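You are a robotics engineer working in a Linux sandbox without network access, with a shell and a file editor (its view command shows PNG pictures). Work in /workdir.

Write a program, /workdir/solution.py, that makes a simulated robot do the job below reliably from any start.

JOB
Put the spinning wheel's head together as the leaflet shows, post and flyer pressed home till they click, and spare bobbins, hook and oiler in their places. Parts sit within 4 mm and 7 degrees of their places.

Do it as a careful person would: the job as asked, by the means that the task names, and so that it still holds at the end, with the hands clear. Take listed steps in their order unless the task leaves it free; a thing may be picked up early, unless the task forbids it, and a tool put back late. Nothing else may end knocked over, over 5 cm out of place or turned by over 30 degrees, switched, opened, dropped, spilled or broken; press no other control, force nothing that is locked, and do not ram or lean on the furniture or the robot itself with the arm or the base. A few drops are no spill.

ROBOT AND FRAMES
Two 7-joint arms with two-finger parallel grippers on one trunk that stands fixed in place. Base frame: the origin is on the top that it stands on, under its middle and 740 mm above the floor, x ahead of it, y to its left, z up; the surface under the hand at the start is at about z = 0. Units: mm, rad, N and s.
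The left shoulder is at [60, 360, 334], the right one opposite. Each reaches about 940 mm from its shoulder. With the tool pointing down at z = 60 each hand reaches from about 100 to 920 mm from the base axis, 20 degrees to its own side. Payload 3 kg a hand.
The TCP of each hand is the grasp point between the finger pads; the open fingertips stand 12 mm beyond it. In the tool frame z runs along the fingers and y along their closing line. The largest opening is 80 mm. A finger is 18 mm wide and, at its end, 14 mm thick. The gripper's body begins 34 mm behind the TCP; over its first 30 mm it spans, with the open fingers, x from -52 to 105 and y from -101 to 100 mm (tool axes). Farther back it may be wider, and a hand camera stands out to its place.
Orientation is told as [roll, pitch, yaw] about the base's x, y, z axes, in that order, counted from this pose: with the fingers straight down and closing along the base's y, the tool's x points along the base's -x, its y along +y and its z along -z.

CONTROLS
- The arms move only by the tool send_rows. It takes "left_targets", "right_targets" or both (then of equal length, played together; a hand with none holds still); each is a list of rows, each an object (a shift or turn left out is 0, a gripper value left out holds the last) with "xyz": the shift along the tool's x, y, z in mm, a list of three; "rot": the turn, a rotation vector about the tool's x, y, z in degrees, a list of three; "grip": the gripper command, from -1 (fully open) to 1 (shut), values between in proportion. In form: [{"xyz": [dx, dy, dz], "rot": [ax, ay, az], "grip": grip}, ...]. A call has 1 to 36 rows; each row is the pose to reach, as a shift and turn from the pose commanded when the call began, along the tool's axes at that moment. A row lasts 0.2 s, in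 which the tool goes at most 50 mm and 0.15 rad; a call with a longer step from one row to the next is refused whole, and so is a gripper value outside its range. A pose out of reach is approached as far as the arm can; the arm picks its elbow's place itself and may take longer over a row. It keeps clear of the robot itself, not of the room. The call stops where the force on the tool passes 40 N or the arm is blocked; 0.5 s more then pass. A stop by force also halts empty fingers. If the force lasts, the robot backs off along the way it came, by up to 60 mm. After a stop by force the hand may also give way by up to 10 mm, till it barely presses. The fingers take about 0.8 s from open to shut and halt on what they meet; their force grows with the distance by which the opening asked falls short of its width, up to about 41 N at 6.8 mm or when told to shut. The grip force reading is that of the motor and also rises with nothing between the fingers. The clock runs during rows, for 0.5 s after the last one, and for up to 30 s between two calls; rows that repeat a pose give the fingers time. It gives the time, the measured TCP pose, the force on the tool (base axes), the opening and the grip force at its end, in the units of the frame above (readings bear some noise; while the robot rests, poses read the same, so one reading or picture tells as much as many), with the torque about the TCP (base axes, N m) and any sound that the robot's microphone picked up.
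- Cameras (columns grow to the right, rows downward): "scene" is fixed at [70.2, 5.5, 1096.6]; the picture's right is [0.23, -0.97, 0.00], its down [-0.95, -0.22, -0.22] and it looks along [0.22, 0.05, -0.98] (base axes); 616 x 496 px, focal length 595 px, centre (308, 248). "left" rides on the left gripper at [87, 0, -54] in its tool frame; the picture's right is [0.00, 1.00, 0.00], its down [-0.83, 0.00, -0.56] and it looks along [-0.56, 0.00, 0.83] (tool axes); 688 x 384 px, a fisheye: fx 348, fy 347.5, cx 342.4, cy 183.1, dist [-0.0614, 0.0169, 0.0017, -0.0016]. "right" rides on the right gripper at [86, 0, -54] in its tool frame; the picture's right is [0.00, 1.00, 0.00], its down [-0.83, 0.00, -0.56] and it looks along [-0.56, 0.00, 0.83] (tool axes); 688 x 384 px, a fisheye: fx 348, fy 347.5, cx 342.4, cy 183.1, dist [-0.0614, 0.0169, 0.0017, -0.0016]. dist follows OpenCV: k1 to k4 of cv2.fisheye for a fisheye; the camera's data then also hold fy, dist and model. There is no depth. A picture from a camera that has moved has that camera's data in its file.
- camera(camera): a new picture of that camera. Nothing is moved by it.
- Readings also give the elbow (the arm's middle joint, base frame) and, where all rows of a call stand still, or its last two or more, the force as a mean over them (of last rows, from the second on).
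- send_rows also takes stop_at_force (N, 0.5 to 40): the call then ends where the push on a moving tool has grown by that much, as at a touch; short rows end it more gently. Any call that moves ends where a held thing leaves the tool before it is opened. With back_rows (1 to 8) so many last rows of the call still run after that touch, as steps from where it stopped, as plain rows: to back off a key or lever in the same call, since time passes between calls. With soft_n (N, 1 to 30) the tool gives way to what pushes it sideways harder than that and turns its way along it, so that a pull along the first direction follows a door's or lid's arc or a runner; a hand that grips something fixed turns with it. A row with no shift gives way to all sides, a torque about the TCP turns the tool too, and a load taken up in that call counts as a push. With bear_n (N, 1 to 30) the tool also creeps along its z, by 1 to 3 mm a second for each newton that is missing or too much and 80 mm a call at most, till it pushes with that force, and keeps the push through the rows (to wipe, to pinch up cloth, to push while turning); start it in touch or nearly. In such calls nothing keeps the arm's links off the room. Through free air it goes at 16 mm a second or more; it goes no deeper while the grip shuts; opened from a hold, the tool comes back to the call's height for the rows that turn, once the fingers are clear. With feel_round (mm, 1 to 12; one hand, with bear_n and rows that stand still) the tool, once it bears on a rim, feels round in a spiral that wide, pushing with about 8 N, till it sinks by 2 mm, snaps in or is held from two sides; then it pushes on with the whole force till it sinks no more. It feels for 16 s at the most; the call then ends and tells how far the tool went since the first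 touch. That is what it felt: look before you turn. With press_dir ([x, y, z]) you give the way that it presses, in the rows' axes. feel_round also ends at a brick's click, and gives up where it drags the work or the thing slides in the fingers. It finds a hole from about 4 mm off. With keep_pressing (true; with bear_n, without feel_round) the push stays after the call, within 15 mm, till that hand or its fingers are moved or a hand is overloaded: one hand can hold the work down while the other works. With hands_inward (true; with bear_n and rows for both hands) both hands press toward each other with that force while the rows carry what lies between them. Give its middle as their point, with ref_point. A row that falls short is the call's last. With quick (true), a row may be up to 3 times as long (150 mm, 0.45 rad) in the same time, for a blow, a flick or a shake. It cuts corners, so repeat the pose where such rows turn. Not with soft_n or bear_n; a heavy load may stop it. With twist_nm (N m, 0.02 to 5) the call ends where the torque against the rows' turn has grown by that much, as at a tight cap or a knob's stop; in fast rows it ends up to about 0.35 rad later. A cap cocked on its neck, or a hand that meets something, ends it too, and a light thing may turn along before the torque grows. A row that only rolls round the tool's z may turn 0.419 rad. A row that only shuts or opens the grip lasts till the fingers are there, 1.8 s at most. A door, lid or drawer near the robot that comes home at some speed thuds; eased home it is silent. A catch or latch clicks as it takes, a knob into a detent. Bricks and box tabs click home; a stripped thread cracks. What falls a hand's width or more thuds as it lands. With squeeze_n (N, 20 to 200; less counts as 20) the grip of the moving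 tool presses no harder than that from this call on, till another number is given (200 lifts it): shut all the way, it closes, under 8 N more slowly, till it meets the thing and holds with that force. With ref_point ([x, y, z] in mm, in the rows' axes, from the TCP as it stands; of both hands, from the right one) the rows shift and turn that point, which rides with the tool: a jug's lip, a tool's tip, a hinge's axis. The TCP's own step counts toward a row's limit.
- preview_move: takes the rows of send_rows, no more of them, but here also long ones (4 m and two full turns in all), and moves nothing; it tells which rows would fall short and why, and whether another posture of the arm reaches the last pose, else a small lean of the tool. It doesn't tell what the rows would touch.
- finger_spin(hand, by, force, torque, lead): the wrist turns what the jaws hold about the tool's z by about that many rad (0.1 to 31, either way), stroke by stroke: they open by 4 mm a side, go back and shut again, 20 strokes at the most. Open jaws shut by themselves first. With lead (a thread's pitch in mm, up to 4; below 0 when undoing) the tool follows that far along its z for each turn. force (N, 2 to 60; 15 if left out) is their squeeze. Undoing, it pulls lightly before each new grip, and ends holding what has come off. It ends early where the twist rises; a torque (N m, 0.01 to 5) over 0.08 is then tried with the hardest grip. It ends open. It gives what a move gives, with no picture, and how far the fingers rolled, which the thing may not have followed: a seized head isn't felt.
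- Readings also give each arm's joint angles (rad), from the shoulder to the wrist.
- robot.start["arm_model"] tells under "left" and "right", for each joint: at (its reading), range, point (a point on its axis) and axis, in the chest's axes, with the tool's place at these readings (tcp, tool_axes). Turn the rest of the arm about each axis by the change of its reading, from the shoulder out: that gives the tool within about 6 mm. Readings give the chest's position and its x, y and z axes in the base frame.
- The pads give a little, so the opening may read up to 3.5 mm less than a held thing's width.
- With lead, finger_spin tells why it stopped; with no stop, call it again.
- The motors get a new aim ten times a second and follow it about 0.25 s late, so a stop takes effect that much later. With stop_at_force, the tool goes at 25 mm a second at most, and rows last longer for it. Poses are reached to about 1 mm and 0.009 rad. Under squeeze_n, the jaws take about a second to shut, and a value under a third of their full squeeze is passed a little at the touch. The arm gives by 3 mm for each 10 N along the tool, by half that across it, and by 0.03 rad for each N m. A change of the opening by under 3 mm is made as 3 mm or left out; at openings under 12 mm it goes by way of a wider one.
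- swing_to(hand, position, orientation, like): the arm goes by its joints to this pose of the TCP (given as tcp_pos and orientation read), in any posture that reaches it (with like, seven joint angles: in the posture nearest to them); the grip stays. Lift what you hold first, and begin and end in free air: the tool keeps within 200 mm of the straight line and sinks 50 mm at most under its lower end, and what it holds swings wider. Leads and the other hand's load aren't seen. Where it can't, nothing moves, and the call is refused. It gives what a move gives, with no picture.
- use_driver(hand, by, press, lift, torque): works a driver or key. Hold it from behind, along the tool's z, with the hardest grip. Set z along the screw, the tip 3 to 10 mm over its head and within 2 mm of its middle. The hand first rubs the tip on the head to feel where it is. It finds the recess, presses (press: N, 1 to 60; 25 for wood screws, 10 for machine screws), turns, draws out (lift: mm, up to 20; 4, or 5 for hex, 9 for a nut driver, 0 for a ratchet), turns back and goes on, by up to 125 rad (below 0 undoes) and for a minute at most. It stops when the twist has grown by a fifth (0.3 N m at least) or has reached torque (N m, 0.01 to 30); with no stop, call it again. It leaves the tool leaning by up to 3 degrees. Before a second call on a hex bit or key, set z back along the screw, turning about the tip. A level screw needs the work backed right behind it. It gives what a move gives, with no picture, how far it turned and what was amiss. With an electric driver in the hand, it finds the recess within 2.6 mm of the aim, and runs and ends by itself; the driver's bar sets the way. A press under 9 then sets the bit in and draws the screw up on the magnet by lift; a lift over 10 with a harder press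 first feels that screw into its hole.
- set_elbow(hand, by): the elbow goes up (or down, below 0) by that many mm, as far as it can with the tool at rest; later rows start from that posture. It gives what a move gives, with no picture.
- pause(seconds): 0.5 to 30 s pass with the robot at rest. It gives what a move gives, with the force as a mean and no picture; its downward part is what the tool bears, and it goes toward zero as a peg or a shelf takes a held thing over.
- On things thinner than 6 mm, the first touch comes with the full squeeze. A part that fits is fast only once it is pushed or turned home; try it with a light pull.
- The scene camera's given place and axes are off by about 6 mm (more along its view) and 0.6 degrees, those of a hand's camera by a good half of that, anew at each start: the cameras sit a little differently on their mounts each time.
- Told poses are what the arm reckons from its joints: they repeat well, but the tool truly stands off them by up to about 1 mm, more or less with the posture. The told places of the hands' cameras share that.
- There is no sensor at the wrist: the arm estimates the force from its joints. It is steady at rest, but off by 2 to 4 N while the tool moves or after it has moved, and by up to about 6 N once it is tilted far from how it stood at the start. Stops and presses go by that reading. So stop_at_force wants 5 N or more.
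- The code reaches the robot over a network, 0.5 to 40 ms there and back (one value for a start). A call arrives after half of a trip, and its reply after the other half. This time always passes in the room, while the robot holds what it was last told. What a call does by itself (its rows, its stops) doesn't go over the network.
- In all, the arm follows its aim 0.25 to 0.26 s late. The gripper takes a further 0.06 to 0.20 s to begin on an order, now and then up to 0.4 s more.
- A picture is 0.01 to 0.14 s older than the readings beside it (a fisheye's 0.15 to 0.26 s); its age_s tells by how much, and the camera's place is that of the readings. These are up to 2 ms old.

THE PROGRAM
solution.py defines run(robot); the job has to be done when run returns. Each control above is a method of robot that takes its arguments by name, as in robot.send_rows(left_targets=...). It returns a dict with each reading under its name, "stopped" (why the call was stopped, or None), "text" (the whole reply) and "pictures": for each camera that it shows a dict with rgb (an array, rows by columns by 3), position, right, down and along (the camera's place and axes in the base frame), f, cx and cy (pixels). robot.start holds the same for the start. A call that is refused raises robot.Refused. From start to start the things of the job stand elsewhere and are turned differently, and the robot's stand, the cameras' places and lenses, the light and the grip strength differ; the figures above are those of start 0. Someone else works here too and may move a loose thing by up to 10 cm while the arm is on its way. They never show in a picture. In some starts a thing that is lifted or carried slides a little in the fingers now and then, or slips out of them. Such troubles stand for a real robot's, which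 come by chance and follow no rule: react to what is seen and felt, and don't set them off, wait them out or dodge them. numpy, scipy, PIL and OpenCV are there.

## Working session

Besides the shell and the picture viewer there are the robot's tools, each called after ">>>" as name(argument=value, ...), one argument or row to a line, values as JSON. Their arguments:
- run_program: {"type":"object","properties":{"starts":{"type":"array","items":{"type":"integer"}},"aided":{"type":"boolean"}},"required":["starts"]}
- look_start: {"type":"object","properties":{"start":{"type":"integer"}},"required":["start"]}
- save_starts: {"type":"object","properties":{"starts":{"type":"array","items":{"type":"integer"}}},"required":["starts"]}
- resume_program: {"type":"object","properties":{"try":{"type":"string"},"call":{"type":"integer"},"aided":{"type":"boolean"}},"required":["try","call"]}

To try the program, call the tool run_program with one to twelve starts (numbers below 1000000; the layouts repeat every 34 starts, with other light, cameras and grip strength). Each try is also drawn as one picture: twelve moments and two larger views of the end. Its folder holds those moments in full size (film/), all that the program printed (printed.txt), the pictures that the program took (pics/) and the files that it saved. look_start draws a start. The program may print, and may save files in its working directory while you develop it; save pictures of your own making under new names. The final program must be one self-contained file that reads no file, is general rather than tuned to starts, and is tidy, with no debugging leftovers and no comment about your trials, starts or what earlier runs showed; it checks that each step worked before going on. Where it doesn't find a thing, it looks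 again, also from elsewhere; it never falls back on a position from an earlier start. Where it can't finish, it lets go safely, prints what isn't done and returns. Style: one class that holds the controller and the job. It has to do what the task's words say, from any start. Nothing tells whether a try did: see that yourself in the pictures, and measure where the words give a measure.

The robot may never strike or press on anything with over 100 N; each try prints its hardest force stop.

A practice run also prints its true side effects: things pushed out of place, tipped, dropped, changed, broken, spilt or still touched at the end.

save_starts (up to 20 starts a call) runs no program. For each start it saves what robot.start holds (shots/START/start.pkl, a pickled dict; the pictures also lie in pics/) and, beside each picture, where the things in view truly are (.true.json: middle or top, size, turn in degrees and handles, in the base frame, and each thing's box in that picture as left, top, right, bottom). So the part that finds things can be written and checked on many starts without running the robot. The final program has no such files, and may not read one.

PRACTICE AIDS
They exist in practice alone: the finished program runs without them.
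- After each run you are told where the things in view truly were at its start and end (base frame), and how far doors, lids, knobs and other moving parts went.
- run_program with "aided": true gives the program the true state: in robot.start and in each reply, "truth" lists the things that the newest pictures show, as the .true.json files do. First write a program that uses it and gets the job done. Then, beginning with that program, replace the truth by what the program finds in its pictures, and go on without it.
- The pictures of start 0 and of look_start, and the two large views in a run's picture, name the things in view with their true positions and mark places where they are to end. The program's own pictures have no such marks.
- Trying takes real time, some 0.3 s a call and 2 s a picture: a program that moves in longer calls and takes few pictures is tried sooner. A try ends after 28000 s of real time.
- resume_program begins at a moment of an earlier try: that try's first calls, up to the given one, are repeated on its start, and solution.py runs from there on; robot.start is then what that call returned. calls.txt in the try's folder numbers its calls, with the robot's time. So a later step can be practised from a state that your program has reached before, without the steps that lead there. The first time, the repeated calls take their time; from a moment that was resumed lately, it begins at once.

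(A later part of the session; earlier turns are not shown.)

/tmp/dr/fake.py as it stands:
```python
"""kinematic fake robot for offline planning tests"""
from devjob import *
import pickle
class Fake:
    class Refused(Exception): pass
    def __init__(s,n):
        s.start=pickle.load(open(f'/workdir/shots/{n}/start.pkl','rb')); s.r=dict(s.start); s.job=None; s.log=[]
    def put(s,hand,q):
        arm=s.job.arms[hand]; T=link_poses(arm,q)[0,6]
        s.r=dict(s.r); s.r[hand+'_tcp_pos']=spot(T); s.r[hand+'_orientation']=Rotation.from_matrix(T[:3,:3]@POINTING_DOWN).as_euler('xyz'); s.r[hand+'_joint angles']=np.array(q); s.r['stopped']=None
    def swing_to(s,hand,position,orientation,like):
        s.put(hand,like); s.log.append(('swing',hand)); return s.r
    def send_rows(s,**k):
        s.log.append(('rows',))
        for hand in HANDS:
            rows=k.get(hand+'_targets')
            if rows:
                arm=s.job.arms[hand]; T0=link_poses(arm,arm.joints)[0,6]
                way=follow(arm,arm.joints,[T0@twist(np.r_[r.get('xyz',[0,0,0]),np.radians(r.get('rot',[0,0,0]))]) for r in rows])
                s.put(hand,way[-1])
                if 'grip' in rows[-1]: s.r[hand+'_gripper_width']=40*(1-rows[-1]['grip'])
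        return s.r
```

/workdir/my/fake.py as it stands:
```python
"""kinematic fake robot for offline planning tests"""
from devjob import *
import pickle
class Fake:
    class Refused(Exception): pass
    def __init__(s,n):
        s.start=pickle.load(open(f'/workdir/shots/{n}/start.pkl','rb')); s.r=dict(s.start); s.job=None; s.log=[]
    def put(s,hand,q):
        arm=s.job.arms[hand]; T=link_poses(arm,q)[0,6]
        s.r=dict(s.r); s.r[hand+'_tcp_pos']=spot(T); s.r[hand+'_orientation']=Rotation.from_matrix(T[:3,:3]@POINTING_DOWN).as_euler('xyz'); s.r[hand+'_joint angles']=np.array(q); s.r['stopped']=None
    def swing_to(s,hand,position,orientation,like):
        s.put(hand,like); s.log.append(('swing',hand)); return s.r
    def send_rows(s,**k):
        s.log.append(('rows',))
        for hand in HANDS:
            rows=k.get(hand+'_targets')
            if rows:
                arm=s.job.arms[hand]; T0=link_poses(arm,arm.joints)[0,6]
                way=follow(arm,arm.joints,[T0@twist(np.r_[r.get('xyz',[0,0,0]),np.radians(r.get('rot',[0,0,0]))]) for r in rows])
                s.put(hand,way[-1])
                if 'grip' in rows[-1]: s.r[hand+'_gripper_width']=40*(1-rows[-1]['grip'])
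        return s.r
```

View /workdir/runs/034_start235/film.png

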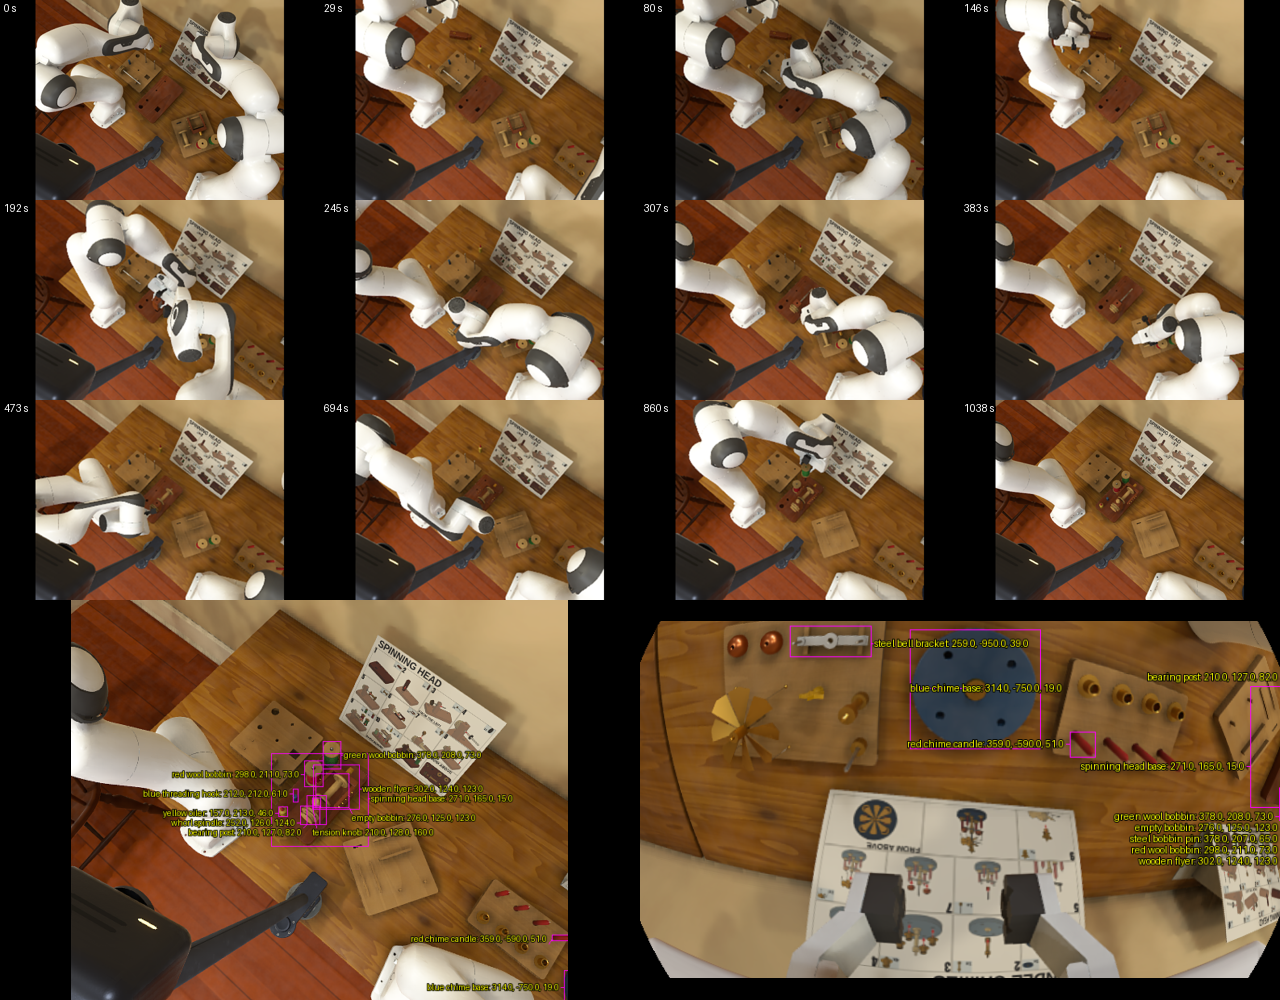

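```bash
cd /workdir; cat runs/034_start235/printed.txt; grep -n -v -E "s (swing_to|send_rows|camera)$" runs/034_start235/calls.txt | head; awk '{printf "%s:%s:%s ", $1,$2,substr($4,1,2)}' runs/034_start235/calls.txt | fold -w 220 | head -50
```

```text
Setback with the flyer: there is no clear way there.
Setback with the flyer: there is no clear way there.
Setback with the flyer: the flyer has shifted in the fingers.
Setback with the hook: there is no clear way there.
Setback with the hook: there is no clear way there.
Setback with the hook: there is no clear way there.
The head is put together.
1:3.2:sw 2:3.2:ca 3:10.5:sw 4:10.5:ca 5:12.3:sw 6:14.8:sw 7:17.4:sw 8:23.1:sw 9:23.1:ca 10:24.9:sw 11:24.9:ca 12:29.0:sw 13:30.4:sw 14:30.5:ca 15:33.0:sw 16:33.0:ca 17:37.6:sw 18:37.6:ca 19:37.7:ca 20:69.5:sw 21:69.6:ca 
22:72.2:sw 23:72.2:ca 24:74.2:sw 25:79.5:sw 26:79.5:ca 27:81.2:sw 28:84.0:sw 29:87.0:sw 30:89.1:sw 31:89.1:ca 32:92.3:sw 33:92.3:ca 34:94.1:sw 35:100.1:sw 36:100.1:ca 37:119.8:sw 38:122.1:sw 39:122.1:ca 40:134.8:sw 41:13
4.8:ca 42:146.1:sw 43:146.1:ca 44:150.4:sw 45:150.4:ca 46:161.8:sw 47:161.8:ca 48:165.9:se 49:169.1:sw 50:169.1:ca 51:171.5:se 52:172.8:se 53:174.5:se 54:175.6:se 55:176.9:sw 56:179.3:sw 57:181.7:sw 58:183.0:sw 59:186.7:
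sw 60:188.5:sw 61:190.9:sw 62:191.9:sw 63:193.0:sw 64:193.1:ca 65:193.1:ca 66:198.8:se 67:200.1:se 68:201.1:se 69:201.1:ca 70:201.1:ca 71:206.1:se 72:208.2:se 73:209.9:se 74:210.8:se 75:211.8:se 76:212.7:se 77:213.6:se 7
8:215.1:se 79:216.2:se 80:216.2:ca 81:218.8:se 82:220.9:sw 83:222.9:sw 84:225.2:sw 85:227.4:sw 86:228.5:sw 87:228.5:ca 88:231.1:se 89:232.4:se 90:233.7:se 91:234.8:se 92:239.2:sw 93:240.5:sw 94:241.6:sw 95:242.6:sw 96:24
5.4:sw 97:247.1:sw 98:248.8:sw 99:248.8:ca 100:248.9:ca 101:252.2:se 102:254.3:se 103:254.4:ca 104:254.4:ca 105:256.0:se 106:256.0:ca 107:257.5:se 108:257.5:ca 109:259.0:se 110:259.0:ca 111:260.4:se 112:260.5:ca 113:261.
8:se 114:262.9:se 115:262.9:ca 116:264.8:se 117:266.1:sw 118:268.6:sw 119:271.2:sw 120:273.7:sw 121:276.2:sw 122:278.7:se 123:284.0:se 124:285.9:se 125:290.1:se 126:292.2:sw 127:295.1:sw 128:298.1:sw 129:301.0:sw 130:303
.2:sw 131:303.2:ca 132:306.6:se 133:308.0:se 134:309.7:se 135:310.8:se 136:312.7:sw 137:314.6:sw 138:316.5:sw 139:318.7:sw 140:320.4:sw 141:322.1:sw 142:323.7:sw 143:325.4:sw 144:328.0:se 145:329.5:se 146:329.5:ca 147:32
9.5:ca 148:333.5:se 149:335.7:se 150:335.7:ca 151:335.7:ca 152:341.9:se 153:343.2:se 154:344.3:se 155:345.4:se 156:345.4:ca 157:359.2:sw 158:361.4:sw 159:364.3:sw 160:365.8:sw 161:367.7:sw 162:369.6:sw 163:371.4:sw 164:3
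73.3:sw 165:375.8:sw 166:378.3:sw 167:379.6:sw 168:379.6:ca 169:382.6:se 170:383.9:se 171:385.6:se 172:386.7:se 173:388.8:sw 174:389.9:sw 175:393.4:sw 176:395.9:sw 177:397.7:sw 178:399.6:sw 179:401.0:sw 180:403.5:se 181:
405.1:se 182:405.1:ca 183:405.1:ca 184:409.1:se 185:411.3:se 186:411.3:ca 187:411.3:ca 188:417.5:se 189:418.9:se 190:420.4:se 191:421.5:se 192:421.5:ca 193:424.8:sw 194:426.7:sw 195:428.7:sw 196:430.7:sw 197:432.1:sw 198
:434.4:sw 199:437.9:sw 200:437.9:ca 201:440.6:se 202:442.0:se 203:443.1:se 204:444.2:se 205:446.5:sw 206:447.9:sw 207:450.1:sw 208:452.4:sw 209:453.7:sw 210:456.1:sw 211:457.8:sw 212:459.4:sw 213:460.5:sw 214:462.7:sw 21
5:463.8:sw 216:464.7:sw 217:467.6:sw 218:469.3:sw 219:470.5:sw 220:473.4:sw 221:475.5:sw 222:476.8:sw 223:477.8:sw 224:480.3:sw 225:482.4:sw 226:484.6:sw 227:487.4:sw 228:490.1:sw 229:492.0:sw 230:495.4:sw 231:495.4:ca 2
32:495.4:ca 233:502.6:sw 234:505.4:sw 235:507.2:sw 236:509.4:sw 237:510.2:sw 238:511.3:sw 239:512.2:sw 240:515.1:sw 241:516.9:sw 242:518.1:sw 243:520.9:sw 244:523.6:sw 245:524.9:sw 246:526.6:sw 247:559.7:sw 248:562.1:sw 
249:563.9:sw 250:565.8:se 251:568.2:se 252:569.3:se 253:570.4:se 254:570.4:ca 255:573.3:sw 256:576.7:sw 257:576.7:ca 258:579.1:se 259:580.4:se 260:582.1:se 261:583.2:se 262:585.0:sw 263:586.8:sw 264:588.7:sw 265:590.6:sw
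 266:592.0:sw 267:595.1:sw 268:596.2:sw 269:600.4:sw 270:600.4:ca 271:600.4:ca 272:612.0:sw 273:614.4:sw 274:616.5:sw 275:619.0:se 276:620.5:se 277:620.5:ca 278:620.5:ca 279:625.0:se 280:627.5:sw 281:632.1:sw 282:635.3:s
w 283:636.2:sw 284:640.4:sw 285:640.4:ca 286:640.4:ca 287:651.1:sw 288:653.4:sw 289:655.5:sw 290:658.1:se 291:659.6:se 292:659.6:ca 293:659.6:ca 294:664.5:se 295:666.4:se 296:666.5:ca 297:666.5:ca 298:668.0:se 299:668.9:
se 300:669.9:se 301:670.8:se 302:671.7:se 303:672.6:se 304:673.5:se 305:674.4:se 306:675.4:se 307:676.3:se 308:677.2:se 309:678.1:se 310:679.0:se 311:679.9:se 312:680.9:se 313:681.8:se 314:683.7:se 315:685.0:se 316:685.9
:se 317:687.0:se 318:688.1:se 319:688.1:ca 320:691.3:se 321:694.0:sw 322:696.9:sw 323:698.4:sw 324:700.2:sw 325:702.2:sw 326:703.6:sw 327:703.6:ca 328:706.0:se 329:707.3:se 330:709.0:se 331:710.1:se 332:711.7:sw 333:714.
1:sw 334:714.1:ca 335:717.1:se 336:719.0:se 337:720.7:se 338:721.8:se 339:722.9:se 340:722.9:ca 341:731.8:sw 342:733.8:sw 343:736.8:sw 344:738.8:sw 345:740.5:sw 346:742.3:sw 347:743.7:sw 348:743.7:ca 349:746.3:se 350:747
.6:se 351:748.7:se 352:749.8:se 353:751.1:sw 354:755.2:sw 355:756.4:sw 356:756.4:ca 357:759.3:se 358:761.4:se 359:763.1:se 360:764.0:se 361:765.1:se 362:766.2:se 363:766.2:ca 364:774.5:se 365:775.9:sw 366:775.9:ca 367:77
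8.6:se 368:779.9:se 369:781.0:se 370:782.1:se 371:783.4:sw 372:785.4:sw 373:785.4:ca 374:788.3:se 375:790.4:se 376:792.1:se 377:793.0:se 378:794.2:se 379:795.3:se 380:795.3:ca 381:801.4:se 382:802.7:sw 383:805.5:sw 384:8
08.3:sw 385:810.8:sw 386:813.0:sw 387:814.1:sw 388:814.1:ca 389:816.9:se 390:818.2:se 391:820.0:se 392:821.1:se 393:823.9:sw 394:825.1:sw 395:825.1:ca 396:828.2:se 397:830.3:se 398:835.5:se 399:836.6:se 400:837.8:se 401:
837.8:ca 402:843.4:se 403:844.7:sw 404:847.0:sw 405:847.0:ca 406:849.7:se 407:851.0:se 408:852.7:se 409:853.8:se 410:856.2:sw 411:857.4:sw 412:857.4:ca 413:860.5:se 414:862.6:se 415:867.8:se 416:868.9:se 417:870.0:se 418
:870.0:ca 419:883.2:se 420:885.8:sw 421:887.1:sw 422:887.1:ca 423:889.5:se 424:890.8:se 425:892.5:se 426:893.6:se 427:895.3:sw 428:896.8:sw 429:898.0:sw 430:899.9:se 431:902.2:se 432:903.8:se 433:904.9:se 434:904.9:ca 43
5:909.2:se 436:910.4:sw 437:913.1:sw 438:915.9:sw 439:918.7:sw 440:920.6:sw 441:922.6:sw 442:922.6:ca 443:925.0:se 444:926.3:se 445:928.0:se 446:929.2:se 447:931.4:sw 448:933.7:sw 449:934.6:sw 450:934.6:ca 451:937.7:se 4
52:939.9:se 453:941.2:se 454:942.3:se 455:943.4:se 456:943.4:ca 457:949.1:se 458:950.3:sw 459:953.2:sw 460:956.1:sw 461:957.6:sw 462:958.6:sw 463:959.8:sw 464:960.7:sw 465:962.3:sw 466:964.0:sw 467:965.3:sw 468:967.5:sw 
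469:977.0:sw 470:979.6:sw 471:982.2:sw 472:983.9:sw 473:983.9:ca 474:986.5:se 475:987.8:se 476:988.9:se 477:990.0:se 478:993.7:sw 479:995.7:sw 480:997.9:sw 481:999.9:sw 482:1001.6:sw 483:1003.1:sw 484:1004.9:sw 485:1006.
6:sw 486:1010.5:sw 487:1013.3:sw 488:1014.8:sw 489:1014.8:ca 490:1014.8:ca 491:1018.8:se 492:1020.9:se 493:1022.6:se 494:1023.8:se 495:1024.9:se 496:1024.9:ca 497:1027.0:sw 498:1028.8:sw 499:1030.6:sw 500:1032.3:sw 501:1
035.3:sw 502:1038.3:sw 
```

```bash
cd /workdir/my; export OMP_NUM_THREADS=1 OPENBLAS_NUM_THREADS=1; (timeout 500 python3 dry.py 31 v > o1.txt 2>&1 &); timeout 500 python3 dry.py 33 v > o2.txt 2>&1; sleep 20; grep -v -E "refit|fit |in_place|took|let go|aim|enter|spindle out" o1.txt | cut -c1-130; grep -v -E "refit|fit |in_place|took|let go|aim|enter|spindle out" o2.txt | cut -c1-130 | head -40
```

```text
== 31
   1 0 SEE_TO post
   4 0 TAKE post left hold 17 False (5.2 0.0 65.0) (-0.9 0.0 -0.5) 40 0.0
   4 7 PUT left
   4 13 OBSERVE
   6 26 SEE_TO spindle
   7 26 TAKE spindle right hold 16 False (0.0 0.0 75.0) (-1.0 0.0 -0.0) 8 94
   7 38 PUT right
   8 42 OBSERVE
  10 50 FEED_SPINDLE right (185.0 129.1 126.0)
  10 61 BACK_SPINDLE
  10 61 DRAG spindle spindle (185.0 129.1 126.0)
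  11 72 SEE_TO washer
  21 72 MAKE_WAY washer
  35 72 BETTER_BASE washer
  37 72 DRAG base post (305.0 165.0 0.0)
  43 81 TAKE washer right hold 0 False (8.0 0.0 5.0) (-1.0 0.0 -0.0) 28 2.5
  43 89 PUT right
  44 92 BACK_SPINDLE
  48 111 SEE_TO empty bobbin
  50 111 TAKE empty bobbin left hold 18 False (25.0 0.0 39.0) (-1.0 -0.0 -0.0) 7.2 0.0
  57 123 PUT left
  57 126 BACK_SPINDLE
  58 144 SEE_TO flyer
  60 144 TAKE flyer left hold 12 False (3.9 0.0 32.3) (-1.0 0.0 0.2) 16 0.0
  64 155 PUT left
  65 157 BACK_SPINDLE
  68 177 SEE_TO knob
  69 177 TAKE knob left hold 5 False (0.0 0.0 17.0) (-0.7 0.0 -0.7) 22 0.0
  71 190 PUT left
  71 199 SEE_TO inner pin
  75 199 TAKE inner pin right hold 2 False (0.0 0.0 48.0) (0.3 0.0 -1.0) 8 0.0
  75 210 PUT right
  75 220 SEE_TO outer pin
  82 220 TAKE outer pin right hold 0 False (0.0 0.0 48.0) (0.0 0.0 -1.0) 8 0.0
  82 227 PUT right
  82 236 SEE_TO red bobbin
  86 236 TAKE red bobbin left hold 1 False (0.8 0.0 41.9) (-0.3 0.0 -1.0) 52 0.0
  86 246 PUT left
  86 258 SEE_TO green bobbin
  89 258 TAKE green bobbin left hold 4 False (-1.5 0.0 41.6) (0.5 0.0 -0.9) 52 0.0
  89 266 PUT left
  90 276 SEE_TO oiler
  92 276 MAKE_WAY oiler
  95 276 DETOUR oiler
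 104 276 TAKE oiler left hold 0 False (0.0 0.0 50.0) (0.0 0.0 -1.0) 24 4
 104 284 SET_DOWN left (520.0 -200.0 0.0)
 109 293 TAKE oiler right hold 0 False (0.0 0.0 50.0) (0.0 0.0 -1.0) 24 4
 109 305 PUT right
 110 316 SEE_TO hook
 112 316 TAKE hook right hold 21 False (0.0 0.0 85.0) (-0.5 0.0 -0.9) 1.6 0.0
 112 324 PUT right
 112 335 LAY_ASIDE left
 112 335 LAY_ASIDE right
 113 340 >>> The head is put together.
    31 {'rows': 157, 'snap': 57, 'swing': 126} cpu 112
== 33
   1 0 SEE_TO post
   4 0 TAKE post left hold 19 False (5.8 0.0 63.6) (-1.0 0.0 -0.3) 40 0.0
   4 8 PUT left
   4 12 OBSERVE
  12 24 SEE_TO spindle
  15 24 TAKE spindle right hold 15 False (0.0 0.0 75.0) (1.0 0.0 -0.3) 8 94
  15 34 PUT right
  16 39 OBSERVE
  17 49 FEED_SPINDLE right (140.2 65.0 126.0)
  17 60 BACK_SPINDLE
  18 60 DRAG spindle spindle (140.2 65.0 126.0)
  18 72 SEE_TO washer
  26 72 MAKE_WAY washer
  39 72 DETOUR washer
  42 72 DETOUR washer
  50 72 DETOUR washer
  58 72 BETTER_BASE washer
  63 72 DRAG base post (267.0 53.0 0.0)
  70 80 TAKE washer right hold 2 False (9.7 0.0 6.6) (-1.0 0.0 -0.3) 28 5
  70 90 PUT right
  71 90 >>> Setback with the washer: there is no clear way there.
  72 90 LAY_ASIDE right
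 144 90 DETOUR washer
 145 90 DETOUR washer
 145 90 DETOUR washer
 146 90 SET_DOWN right (600.0 -440.0 15.0)
 152 99 MAKE_WAY washer
 169 99 DETOUR washer
 170 99 DETOUR washer
 173 99 TAKE washer right hold 2 False (9.7 0.0 6.6) (-1.0 0.0 -0.3) 28 5
 173 105 SET_DOWN right (520.0 -400.0 15.0)
 179 112 MAKE_WAY washer
 196 112 DETOUR washer
 197 112 DETOUR washer
 200 112 TAKE washer right hold 0 False (8.0 0.0 5.0) (-1.0 0.0 -0.0) 28 2.5
 200 118 SET_DOWN right (540.0 -300.0 15.0)
 209 125 MAKE_WAY washer
 231 125 DETOUR green bobbin (540.0 -300.0 14.0)
 243 125 TAKE green bobbin right hold 2 False (-0.8 0.0 41.9) (0.3 0.0 -1.0) 52 0.0
```

```bash
cd /workdir; ls; ls my my/src; wc -l my/src/*; cmp my/final.py solution.py && echo same
```

```text
my
pics
runs
shots
solution.py
start0
my:
__pycache__
build.sh
c1.py
c2.py
c3.py
c4.py
c5.py
c6.py
c7.py
c8.py
c9.py
cal0.npy
cal0.py
cal10.pkl
d1.py
d2.py
dev.py
devjob.py
devsol.py
diag.py
dims.py
dry.py
dry1.txt
e1.py
e2.py
e3.py
ed.py
exp1.py
exp_gap.py
exp_gap2.py
f1.py
f2.py
f3.py
f4.py
f5.py
fake.py
final.py
ft.py
g1.py
g10.py
g2.py
g3.py
g4.py
g5.py
g6.py
g7.py
g8.py
g8_28.pkl
g9.py
h1.py
h2.py
h3.py
h4.py
hv.py
kin.py
leaf.png
lib.py
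log.py
lv.sh
m0.png
m1.png
m2.png
m3.png
m4.png
m5.png
m6.py
meas.py
mont.py
o1.txt
o2.txt
o_emptybobbin.png
o_flyer.png
o_greenbobbin.png
o_hook.png
o_innerpin.png
o_knob.png
o_oiler.png
o_post.png
o_redbobbin.png
o_spindle.png
o_washer.png
p1.py
rails.py
rect.py
sc.py
show.py
sol.py
src
src_022
src_032
src_033
st.py
stats.py
sv.py
t.py
t1.py
t10.py
t11.py
t12.py
t13.py
t14.py
t15.py
t16.py
t17.py
t18.py
t2.py
t3.py
t4.py
t5.py
t6.py
t7.py
t8.py
t9.py
tab.py
tab2.py
top.py
v.png
v1.png
vt.py
w0.pkl
w1.py
w2.py
x1.py
x2.py
x3.py
x4.py
x5.py
y1.py
y2.py
y3.py
y4.py
y5.py
y6.py

my/src:
1_geom.py
2_models.py
3_vision.py
4_arm.py
5_job.py
6_see.py
6_tfind.py
7_handle.py
8_do.py
   197 my/src/1_geom.py
   227 my/src/2_models.py
   237 my/src/3_vision.py
   188 my/src/4_arm.py
   327 my/src/5_job.py
   131 my/src/6_see.py
   274 my/src/6_tfind.py
   154 my/src/7_handle.py
   521 my/src/8_do.py
  2256 total
same
```

```bash
cd /workdir/my; cat src/1_geom.py src/2_models.py
```

```text
"""Assemble the spinning wheel's head as its leaflet shows.

Every thing is known by a small solid model. The models are matched to the
pictures to find the things, and they serve to keep the arms clear of them.
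Lengths are in mm; a pose is a 4 x 4 matrix; a part's own z runs along its axis.
"""
from collections import namedtuple
from contextlib import suppress
from copy import copy
from functools import partial
from heapq import merge
from itertools import islice, product
from types import SimpleNamespace

import cv2
import numpy as np
from scipy import ndimage
from scipy.spatial.transform import Rotation
from scipy.stats import theilslopes

X, Y, Z = np.eye(3)


# ---------------------------------------------------------------- poses

def shift(x=0.0, y=0.0, z=0.0):
    T = np.eye(4)
    T[:3, 3] = x, y, z
    return T


def turn(axis, degrees):
    T = np.eye(4)
    T[:3, :3] = Rotation.from_rotvec(np.radians(degrees) * np.asarray(axis, float)).as_matrix()
    return T


def twist(v):
    """The pose of a shift (three values) and a rotation vector (three more)."""
    T = shift(*v[:3])
    T[:3, :3] = Rotation.from_rotvec(v[3:6]).as_matrix()
    return T


def untwist(T):
    return np.r_[T[:3, 3], Rotation.from_matrix(T[:3, :3]).as_rotvec()]


def inverse(T):
    out = np.zeros_like(T)
    out[..., :3, :3] = np.swapaxes(T[..., :3, :3], -1, -2)
    out[..., :3, 3] = -np.einsum('...ji,...j->...i', T[..., :3, :3], T[..., :3, 3])
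    out[..., 3, 3] = 1
    return out


def carry(T, points):
    """Points (n, 3) taken through one pose or through a stack of poses."""
    return np.asarray(points, float) @ np.swapaxes(T[..., :3, :3], -1, -2) + T[..., None, :3, 3]


def spot(T, point=(0, 0, 0)):
    return T[..., :3, :3] @ np.asarray(point, float) + T[..., :3, 3]


def unit(v):
    return v / np.maximum(np.linalg.norm(v, axis=-1, keepdims=True), 1e-9)


def frame(origin, z, x_hint):
    z = unit(np.asarray(z, float))
    y = unit(np.cross(z, x_hint))
    T = shift(*origin)
    T[:3, :3] = np.c_[np.cross(y, z), y, z]
    return T


def levelled(T):
    """The nearest pose that stands flat on the table."""
    return frame(spot(T) * (1, 1, 0), Z, T[:3, 0])


def between(A, B, share):
    return A @ twist(share * untwist(inverse(A) @ B))


def angle(a, b):
    return np.degrees(np.arccos(np.clip(np.sum(unit(a) * unit(b), -1), -1, 1)))


# ---------------------------------------------------------------- solids

Solid = namedtuple('Solid', 'pose half round top fillet corner stuff')
Rim = namedtuple('Rim', 'pose half round')
Solids = namedtuple('Solids', 'axes centre half round')


def box(x, y, z, stuff, fillet=0.0, corner=0.0, at=np.eye(4)):
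    span = np.array([x, y, z], float)
    return Solid(at @ shift(*span.mean(1)), np.ptp(span, axis=1) / 2, False, 0.0, fillet, corner, stuff)


def rod(z0, z1, radius, stuff, top=None, fillet=0.0, at=np.eye(4)):
    """A cylinder along z, or a cone if the radius at its top is given."""
    half = np.array([radius, radius, (z1 - z0) / 2], float)
    return Solid(at @ shift(z=(z0 + z1) / 2), half, True, radius if top is None else top, fillet, 0.0, stuff)


def hole(at, width, length=None):
    """The rim of a round or oblong hole that opens toward the z of its pose."""
    return Rim(at, np.array([length or width, width]) / 2, length is None)


def pack(placed):
    """Pairs of a pose and a list of solids, as arrays."""
    poses = np.array([T @ s.pose for T, solids in placed for s in solids]).reshape(-1, 4, 4)
    flat = [s for _, solids in placed for s in solids]
    half = np.array([[(s.half[0] + s.top) / 2] * 2 + [s.half[2]] if s.round else s.half for s in flat])
    return Solids(poses[:, :3, :3], poses[:, :3, 3], half.reshape(-1, 3), np.array([s.round for s in flat], bool))


def pick_out(solids, keep):
    return Solids(*(a[keep] for a in solids))


def local(solids, points):
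    """Points (n, 3) in the axes of each solid: three arrays (n, m)."""
    origin = np.einsum('mji,mj->im', solids.axes, solids.centre)
    return [(points @ solids.axes[:, :, i].T - origin[i]).astype(np.float32) for i in range(3)]


def distances(solids, points):
    """Signed distance from each point to each solid."""
    x, y, z = local(solids, points)
    hx, hy, hz = solids.half.T.astype(np.float32)
    a = np.where(solids.round, np.hypot(x, y), np.abs(x)) - hx
    b = np.where(solids.round, np.float32(-1e4), np.abs(y) - hy)
    c = np.abs(z) - hz
    outside = np.sqrt(np.maximum(a, 0) ** 2 + np.maximum(b, 0) ** 2 + np.maximum(c, 0) ** 2)
    return outside + np.minimum(np.maximum(np.maximum(a, b), c), 0)


def clearance(solids, centres, radii, enough=40.0):
    """Least gap between each set of balls (k, n, 3) and the solids, at most `enough`."""
    gaps = np.full(len(centres), float(enough))
    for i in range(0, len(centres), 16):
        points = centres[i:i + 16].reshape(-1, 3)
        reach = np.tile(radii, len(points) // len(radii))
        middle = (points.min(0) + points.max(0)) / 2
        span = (np.linalg.norm(points - middle, axis=1) + reach).max()
        near = pick_out(solids, distances(solids, middle[None])[0] < span + enough)
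        if len(near.centre):
            gap = (distances(near, points).min(1) - reach).reshape(-1, len(radii)).min(1)
            gaps[i:i + 16] = np.minimum(gap, enough)
    return gaps


def hidden(solids, eye, points, slack=0.7):
    """Whether a solid lies on the line from each point to the eye."""
    if not len(points) or not len(solids.centre):
        return np.zeros(len(points), bool)
    start = local(solids, points + slack * unit(eye - points))
    step = [e - s for e, s in zip(local(solids, eye[None]), start)]
    half = np.maximum(solids.half.T - 0.15, 0.05).astype(np.float32)
    with np.errstate(divide='ignore', invalid='ignore'):
        ends = [((-h - s) / d, (h - s) / d) for h, s, d in zip(half, start, step)]
        enter, leave = [np.minimum(*e) for e in ends], [np.maximum(*e) for e in ends]
        a = step[0] ** 2 + step[1] ** 2
        b = start[0] * step[0] + start[1] * step[1]
        root = np.sqrt(b * b - a * (start[0] ** 2 + start[1] ** 2 - half[0] ** 2))
        first = np.where(solids.round, (-b - root) / a, np.maximum(enter[0], enter[1]))
        last = np.where(solids.round, (-b + root) / a, np.minimum(leave[0], leave[1]))
        return (np.maximum(np.maximum(first, enter[2]), 0) < np.minimum(np.minimum(last, leave[2]), 1)).any(1)


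def fill(solids, size=6.0):
    """Balls (x, y, z, radius) that cover the outside of some solids."""
    balls = []
    for s in solids:
        r = min(size, s.half[:2].min())
        inner = np.maximum(s.half - r, 0)
        axes = [np.linspace(-h, h, int(np.ceil(h / max(r, 3) * 1.2)) + 1) for h in inner]
        if s.round:
            ring = np.linspace(0, 2 * np.pi, max(int(inner[0] / r * 4), 1), endpoint=False)
            points = np.array([(inner[0] * np.cos(a), inner[0] * np.sin(a), z) for a in ring for z in axes[2]])
        else:
            points = np.stack(np.meshgrid(*axes), -1).reshape(-1, 3)
            points = points[(np.abs(points) >= inner - 1e-6).any(1)]
        balls.append(np.c_[carry(s.pose, points), np.full(len(points), r)])
    return np.vstack(balls)


def lowest(solids):
    """The height of the lowest point of some solids."""
    up = np.abs(solids.axes[:, 2])
    of_rods = up[:, 2] * solids.half[:, 2] + np.hypot(up[:, 0], up[:, 1]) * solids.half[:, 0]
    return (solids.centre[:, 2] - np.where(solids.round, of_rods, np.sum(up * solids.half, 1))).min()
# ---------------------------------------------------------------- the things

Model = namedtuple('Model', 'solids rims')
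ALONG_X = turn(Y, 90)
FLIP = turn(X, 180)
BASE_TOP, BOARD_TOP = 30.0, 20.0
MORTISE, OILER_HOLE, HOOK_HOLE = (-60, -40), (-115, 45), (-60, 45)
PIN_HOLES = (25, 45), (105, 45)
POST_TOP, BORE, TENON = 128.0, 96.0, 23.0
SHAFT, WHORL = 146.0, 24.0


def bobbin(stuff, radius):
    return Model([rod(-42.5, -35.3, 25.7, 'beech', fillet=2), rod(-35.3, 35.3, radius, stuff),
                  rod(35.3, 42.5, 25.7, 'beech', fillet=2)],
                 [hole(shift(z=42.5), 9.6), hole(FLIP @ shift(z=42.5), 9.6)])


def slab(length, width, height, stuff, fillet=0.0, corner=0.0, at=np.eye(4)):
    return box((-length / 2, length / 2), (-width / 2, width / 2), (0, height), stuff, fillet, corner, at)


PIN = Model([rod(-59, 58.5, 4, 'steel', fillet=0.5)], [])
MODELS = {
    'base': Model([slab(290, 160, BASE_TOP, 'mahogany', 4, 20)],
                  [hole(shift(*MORTISE, BASE_TOP), 24.3, 30.4), hole(shift(*OILER_HOLE, BASE_TOP), 25.8),
                   hole(shift(*HOOK_HOLE, BASE_TOP), 15.8)] + [hole(shift(*p, BASE_TOP), 9.4) for p in PIN_HOLES]),
    'spindle board': Model([slab(220, 215, BOARD_TOP, 'beech', 1.7, 8), box((45, 57), (-82.5, -52.5), (20, 49), 'beech')],
                           [hole(shift(-75, 77.5, BOARD_TOP), 26.2), hole(shift(0, 2.5, BOARD_TOP), 9.6),
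                            hole(shift(75, 2.5, BOARD_TOP), 24.4, 30.6)]),
    'bobbin board': Model([slab(220, 215, BOARD_TOP, 'beech', 1.7, 8)]
                          + [box((x, x + 6), (-22, 78), (20, 32), 'beech') for x in (-88, -30)], []),
    'post': Model([box((-18, 18), (-20, 20), (0, POST_TOP), 'mahogany', 4),
                   box((-15, 15), (-12, 12), (-TENON, 0), 'mahogany', 1)],
                  [hole(turn(Z, a) @ shift(18, 0, BORE) @ ALONG_X, d) for a in (0, 180) for d in (8.6, 17.3)]
                  + [hole(shift(z=POST_TOP), 9)]),
    'spindle': Model([rod(-24, -20.8, 21, 'beech'), rod(-20.8, -12.3, 15.2, 'beech'), rod(-12.3, -9.8, 26.8, 'beech'),
                      rod(-9.8, -3, 19, 'beech'), rod(-3, 0, 27, 'beech'), rod(0, SHAFT, 4, 'steel', fillet=1.5)], []),
    'washer': Model([rod(-2.5, 2.5, 14, 'black', fillet=0.5)], [hole(shift(z=2.5), 10), hole(FLIP @ shift(z=2.5), 10)]),
    'empty bobbin': bobbin('beech', 10.3),
    'red bobbin': bobbin('red', 21.4),
    'green bobbin': bobbin('green', 21.4),
    'flyer': Model([box((-8.5, 8.5), (-43.5, 43.5), (0, 20), 'mahogany', 2), rod(20, 40, 8, 'brass'),
                    box((-5, 5), (-43.5, -33), (-80, 0), 'mahogany', 2), box((-5, 5), (33, 43.5), (-80, 0), 'mahogany', 2)],
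                   [hole(FLIP, 9.5)]),
    'knob': Model([rod(-18, 0, 3.8, 'beech'), rod(0, 5, 6.7, 'beech', top=11), rod(5, 16.6, 11, 'beech'),
                   rod(16.6, 22, 11, 'beech', top=7)], []),
    'inner pin': PIN,
    'outer pin': PIN,
    'hook': Model([rod(0, 54, 7, 'blue', fillet=1), rod(54, 108, 0.8, 'steel')], []),
    'oiler': Model([rod(0, 50, 12, 'yellow', fillet=1), rod(50, 56, 12, 'yellow', top=6), rod(56, 63, 6, 'red'),
                    rod(63, 80, 6, 'red', top=1.6)], []),
}

TOPS = {'base': BASE_TOP, 'spindle board': BOARD_TOP, 'bobbin board': BOARD_TOP}

# The seats that the boards have for their parts.
SEATS = {
    'spindle board': {'spindle': shift(-60.3, -67.5, 47) @ ALONG_X, 'hook': shift(-75, 2.5, 6),
                      'inner pin': shift(0, 77.5, 65), 'outer pin': shift(75, 77.5, 65)},
    'bobbin board': {'washer': shift(-85, -66.7, 25) @ ALONG_X, 'empty bobbin': shift(12.5, -65.5, 45.7) @ ALONG_X,
                     'flyer': shift(-16.8, 27.3, 38) @ ALONG_X,
                     'red bobbin': shift(70, 2.6, 62.5), 'green bobbin': shift(70, 77.6, 62.5)},
}

# How a thing may rest on a flat top: the tilt of its axis, and its roll about that axis.
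UPRIGHT_OR_LYING = (0, 0), (90, 0)
RESTS = {'post': ((0, 0), (180, 0), (90, 0), (90, 90)), 'spindle': ((0, 0), (99, 0)), 'flyer': ((88, 0),),
         'knob': ((0, 0), (180, 0), (90, 0)), 'inner pin': ((90, 0),), 'outer pin': ((90, 0),),
         **dict.fromkeys(('washer', 'empty bobbin', 'red bobbin', 'green bobbin', 'hook', 'oiler'), UPRIGHT_OR_LYING),
         **dict.fromkeys(TOPS, ((0, 0),))}

# The tilts at which a part is set down, so that it neither rolls nor topples.
STEADY = {'post': (0, 90), 'knob': (0,), 'oiler': (0,), 'hook': (0, 90), 'spindle': (0,), 'washer': (0,),
          **dict.fromkeys(('empty bobbin', 'red bobbin', 'green bobbin'), (0,))}

# Spots on the base and on a board where a part can be set down.
CLEARINGS = {'base': [(x, y, BASE_TOP) for x in (-15, 40, 95) for y in (-45, 0)],
             'spindle board': [(x, y, BOARD_TOP) for x in (-37, 37) for y in (-15, 35)]}

# Where the parts belong on the base.
POST = shift(*MORTISE, BASE_TOP)
AXLE = POST @ shift(-18, 0, BORE) @ ALONG_X
PLACES = {'post': POST, 'spindle': AXLE, 'washer': AXLE @ shift(z=38.5), 'empty bobbin': AXLE @ shift(z=83.5),
          'flyer': AXLE @ shift(z=130), 'knob': POST @ shift(z=POST_TOP),
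          'inner pin': shift(*PIN_HOLES[0], 65), 'outer pin': shift(*PIN_HOLES[1], 65),
          'red bobbin': shift(*PIN_HOLES[0], 72.5), 'green bobbin': shift(*PIN_HOLES[1], 72.5),
          'oiler': shift(*OILER_HOLE, 6), 'hook': shift(*HOOK_HOLE, 6)}


def short_of(name, mm):
    """The shift that takes a part back along its way in."""
    return shift(z=-mm if name == 'spindle' else mm)


def mouth(name):
    """Where on the base a part's way in begins."""
    return spot(PLACES[name] @ short_of(name, PARTS[name].entry), PARTS[name].tip * Z)


def combined(placed):
    """One model of several, each at its pose."""
    return Model(*([piece._replace(pose=T @ piece.pose) for T, model in placed for piece in model[kind]] for kind in (0, 1)))


def easel(front, width):
    """A leaflet on its stand, from the pose of the middle of its front edge, with x pointing back."""
    sides = -width / 2, width / 2
    return [box((0, 30), sides, (0, 300), 'paper', at=front @ turn(Y, 26.8)), box((40, 200), sides, (0, 70), 'paper', at=front),
            box((100, 170), sides, (0, 190), 'paper', at=front)]


def surroundings(wall, right, left):
    """The wall beyond the table, and the space behind the robot and off the table's ends, where furniture may stand unseen."""
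    return [box((wall, 1000), (-3000, 3000), (-100, 2000), 'other'), box((-1000, -130), (-3000, 3000), (-100, 300), 'other'),
            box((-1000, 100), (left + 60, 3000), (-100, 500), 'other'), box((-1000, 100), (-3000, right - 60), (-100, 500), 'other')]


def middle_of(model):
    solids = pack([(np.eye(4), model.solids)])
    return np.average(solids.centre, 0, solids.half.prod(1))


def resting(model, tilt, roll):
    T = turn(Y, tilt) @ turn(Z, roll)
    return shift(*-spot(T, middle_of(model))[:2], -lowest(pack([(T, model.solids)]))) @ T


def settled(model, T, tops):
    """The pose into which a part tips when it is let down on the table and on some flat solids."""
    balls, middle = fill(model.solids, 4), middle_of(model)
    tips = np.array([np.eye(4)] + [turn(axis, degrees) for axis in ANY_ROLL[::3, :3, 0] for degrees in (1.5, 5)])
    for _ in range(20):
        poses = shift(*spot(T, middle)) @ tips @ shift(*-spot(T, middle)) @ T
        centres = carry(poses, balls[:, :3])
        x, y, _ = local(tops, centres.reshape(-1, 3))
        above = (np.abs(x) < tops.half[:, 0]) & (np.abs(y) < tops.half[:, 1])
        ground = np.max(above * (tops.centre[:, 2] + tops.half[:, 2]), 1).reshape(len(poses), -1)
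        lifts = np.max(ground + balls[:, 3] - centres[..., 2], 1)
        best = np.argmin(lifts - 0.2 * (np.arange(len(tips)) == 0))
        T = shift(z=lifts[best]) @ poses[best]
        if not best:
            break
    return T


# A hold is the tool's pose in a part's frame. With the fingers in the way, the part has to be let go
# `early` mm before it is home; a hold whose `early` is None serves only to move the part elsewhere.
# In a narrow place the fingers come in a pose that is `askew`, and turn the part as they shut.
Hold = namedtuple('Hold', 'pose width cost early askew', defaults=[None])
# A part looks the same after any of its `turns`; its `tip`, a height on its axis, meets the way in `entry` mm before it is home.
Part = namedtuple('Part', 'holds turns squeeze tip entry')
ANY_ROLL = np.array([turn(Z, roll) for roll in range(0, 360, 15)])
HALF_TURNS = ANY_ROLL[::12]
REVERSIBLE = 'washer', 'empty bobbin', 'red bobbin', 'green bobbin', 'inner pin', 'outer pin'
THREADED = 'washer', 'empty bobbin', 'flyer'
ON_AXLE = 'spindle', *THREADED
GOES_ON = {'spindle': ['post'], 'knob': ['post'], 'red bobbin': ['inner pin'], 'green bobbin': ['outer pin'],
           **dict.fromkeys(THREADED, ['post', 'spindle'])}


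def holds(height, width, pitches, cost=0.0, short=0.0, rolls=(0,), early=0.0):
    """Holds across a part: down its axis at pitch 0, else leaning over, with the camera on either side."""
    return [Hold(turn(Z, roll) @ shift(z=height) @ turn(Y, side * pitch + 180) @ shift(z=-short), width, cost, early)
            for pitch in pitches for side in ((1, -1) if pitch else (1,)) for roll in rolls]


def low_holds(height, width, pitches, cost, early=0.0):
    """Holds across a round part that keep the fingertips just off what it lies on."""
    return [hold for pitch in pitches for hold in holds(
        height, width, [pitch], cost, 12 - (width / 2 - 1 - 7 * np.cos(np.radians(pitch))) / np.sin(np.radians(pitch)), early=early)]


def pinches(height, width, radius, cost=0.0, early=0.0):
    """Holds from the side that close along a part's axis."""
    return [Hold(frame((radius, 0, height), -X, side * Y), width, cost, early) for side in (1, -1)]


def skewed(straight, axis, degrees):
    """Holds for which the fingers come turned either way about an axis of the tool."""
    return [hold._replace(askew=hold.pose @ turn(axis, skew), cost=3, early=None) for hold in straight for skew in (degrees, -degrees)]


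def opening(hold):
    return min(hold.width + (14 if hold.askew is None else 25), 80)


def post_holds(roll, width):
    def across(z, pitches):
        return holds(z, width, pitches, abs(z - 60) / 40, 9, [roll], None)

    return (holds(110, width, (0, 15, 30, 45, 60, 75), rolls=[roll]) + holds(85, width, (60, 75, 90), rolls=[roll])
            + holds(62, width, (60, 75, 90), 0.2, 6, [roll]) + [hold for z in (10, 37, 62, 90, 120) for hold in across(z, (55, 90, 125))]
            + skewed(across(20, (90,)) + across(62, (65, 90)) + across(100, (65, 90)), X, 17)
            + skewed(across(8, (105, 120)) + across(120, (60, 75)), Z, 20))


POST_HANDLES = holds(60, 40, (60, 75, 90)) + holds(110, 40, (0, 30, 45, 60, 75)) + holds(110, 36, (0, 30, 45, 60, 75), rolls=[90])
SHAFT_HANDLES = holds(SHAFT - 2, 8, (45, 60, 75))
PIN_PART = Part(holds(48, 8, (0, 15, 30), 0.2) + holds(15, 8, (45, 60), 0.1) + holds(45, 8, (45, 60, 75, 90), 0.4)
                + low_holds(0, 8, (90,), 0.5, None) + low_holds(20, 8, (90, 75), 0.5) + low_holds(48, 8, (90, 75, 62), 1), ANY_ROLL, 200, -59, 24)
SPARE_BOBBIN = Part(holds(39, 52, (0, 15, 30, 45), short=3) + holds(20, 43, (45, 60, 75, 90), 0.6), ANY_ROLL, 200, -42.5, 94)
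PARTS = {
    'post': Part(post_holds(0, 40) + post_holds(90, 36), HALF_TURNS, 200, -TENON, TENON),
    'spindle': Part(holds(-10, 54, (105, 120), short=-2) + holds(45, 8, (60, 75, 90, 105, 120), 0.5, early=64)
                    + holds(75, 8, (75, 90, 105), 0.9, early=94), ANY_ROLL, 200, SHAFT, SHAFT),
    'washer': Part(holds(5, 28, (90,), short=8, early=2.5) + holds(4, 28, (75,), short=10, early=5)
                   + pinches(0, 5, 18.5, 0.8, 35) + holds(10.5, 28, (0,), 1.5, early=90), ANY_ROLL, 20, -2.5, 110),
    'empty bobbin': Part(holds(0, 20.6, (90,)) + holds(-8, 20.6, (75,), 0.3) + holds(8, 20.6, (105,), 0.3)
                         + holds(39, 52, (30, 45, 60, 75, 90), 0.8) + holds(39, 52, (0,), 1.0, 3, early=None)
                         + pinches(39, 7.2, 25, 1.0) + pinches(-39, 7.2, 25, 1.5, 35), ANY_ROLL, 200, -42.5, 105),
    'flyer': Part(holds(31.5, 16, (90, 75), short=3, rolls=(0, 15, -15)) + holds(33, 16, (100, 108), 0.1, 4, (0, 10, -10))
                  + holds(35, 16, (60, 45), 0.4) + holds(31.5, 16, (90,), 0.5, 5.5) + holds(32.5, 16, (78,), 0.6, 7)
                  + [hold._replace(pose=shift(y=40.2) @ hold.pose) for hold in holds(-25, 14.2, (90,), 1, 7, (0, 180), None)],
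                  HALF_TURNS, 200, 0, 16),
    'knob': Part(holds(16, 22, (0, 15)) + holds(17, 22, (30, 45, 60)) + holds(13, 22, (75, 90, 105), 0.3, 4)
                 + pinches(2, 40, 5, 0, None), ANY_ROLL, 20, -18, 18),
    'inner pin': PIN_PART,
    'outer pin': PIN_PART,
    'red bobbin': SPARE_BOBBIN,
    'green bobbin': SPARE_BOBBIN,
    'oiler': Part(holds(50, 24, (0, 15), early=4) + holds(47, 24, (30,), early=4) + holds(43, 24, (45, 60, 75), 0.1, early=4)
                  + holds(50, 24, (15, 30), 0.8, early=14) + low_holds(43, 24, (45, 60, 75, 90), 0.8, 14),
                  ANY_ROLL, 20, 0, 24),
    'hook': Part(holds(46, 14, (40, 50, 60, 70, 80), early=4) + low_holds(42, 14, (45, 60, 75, 90), 0.8, 14)
                 + holds(85, 1.6, (0, 15, 30), 3.0), ANY_ROLL, 200, 0, 24),
}
```

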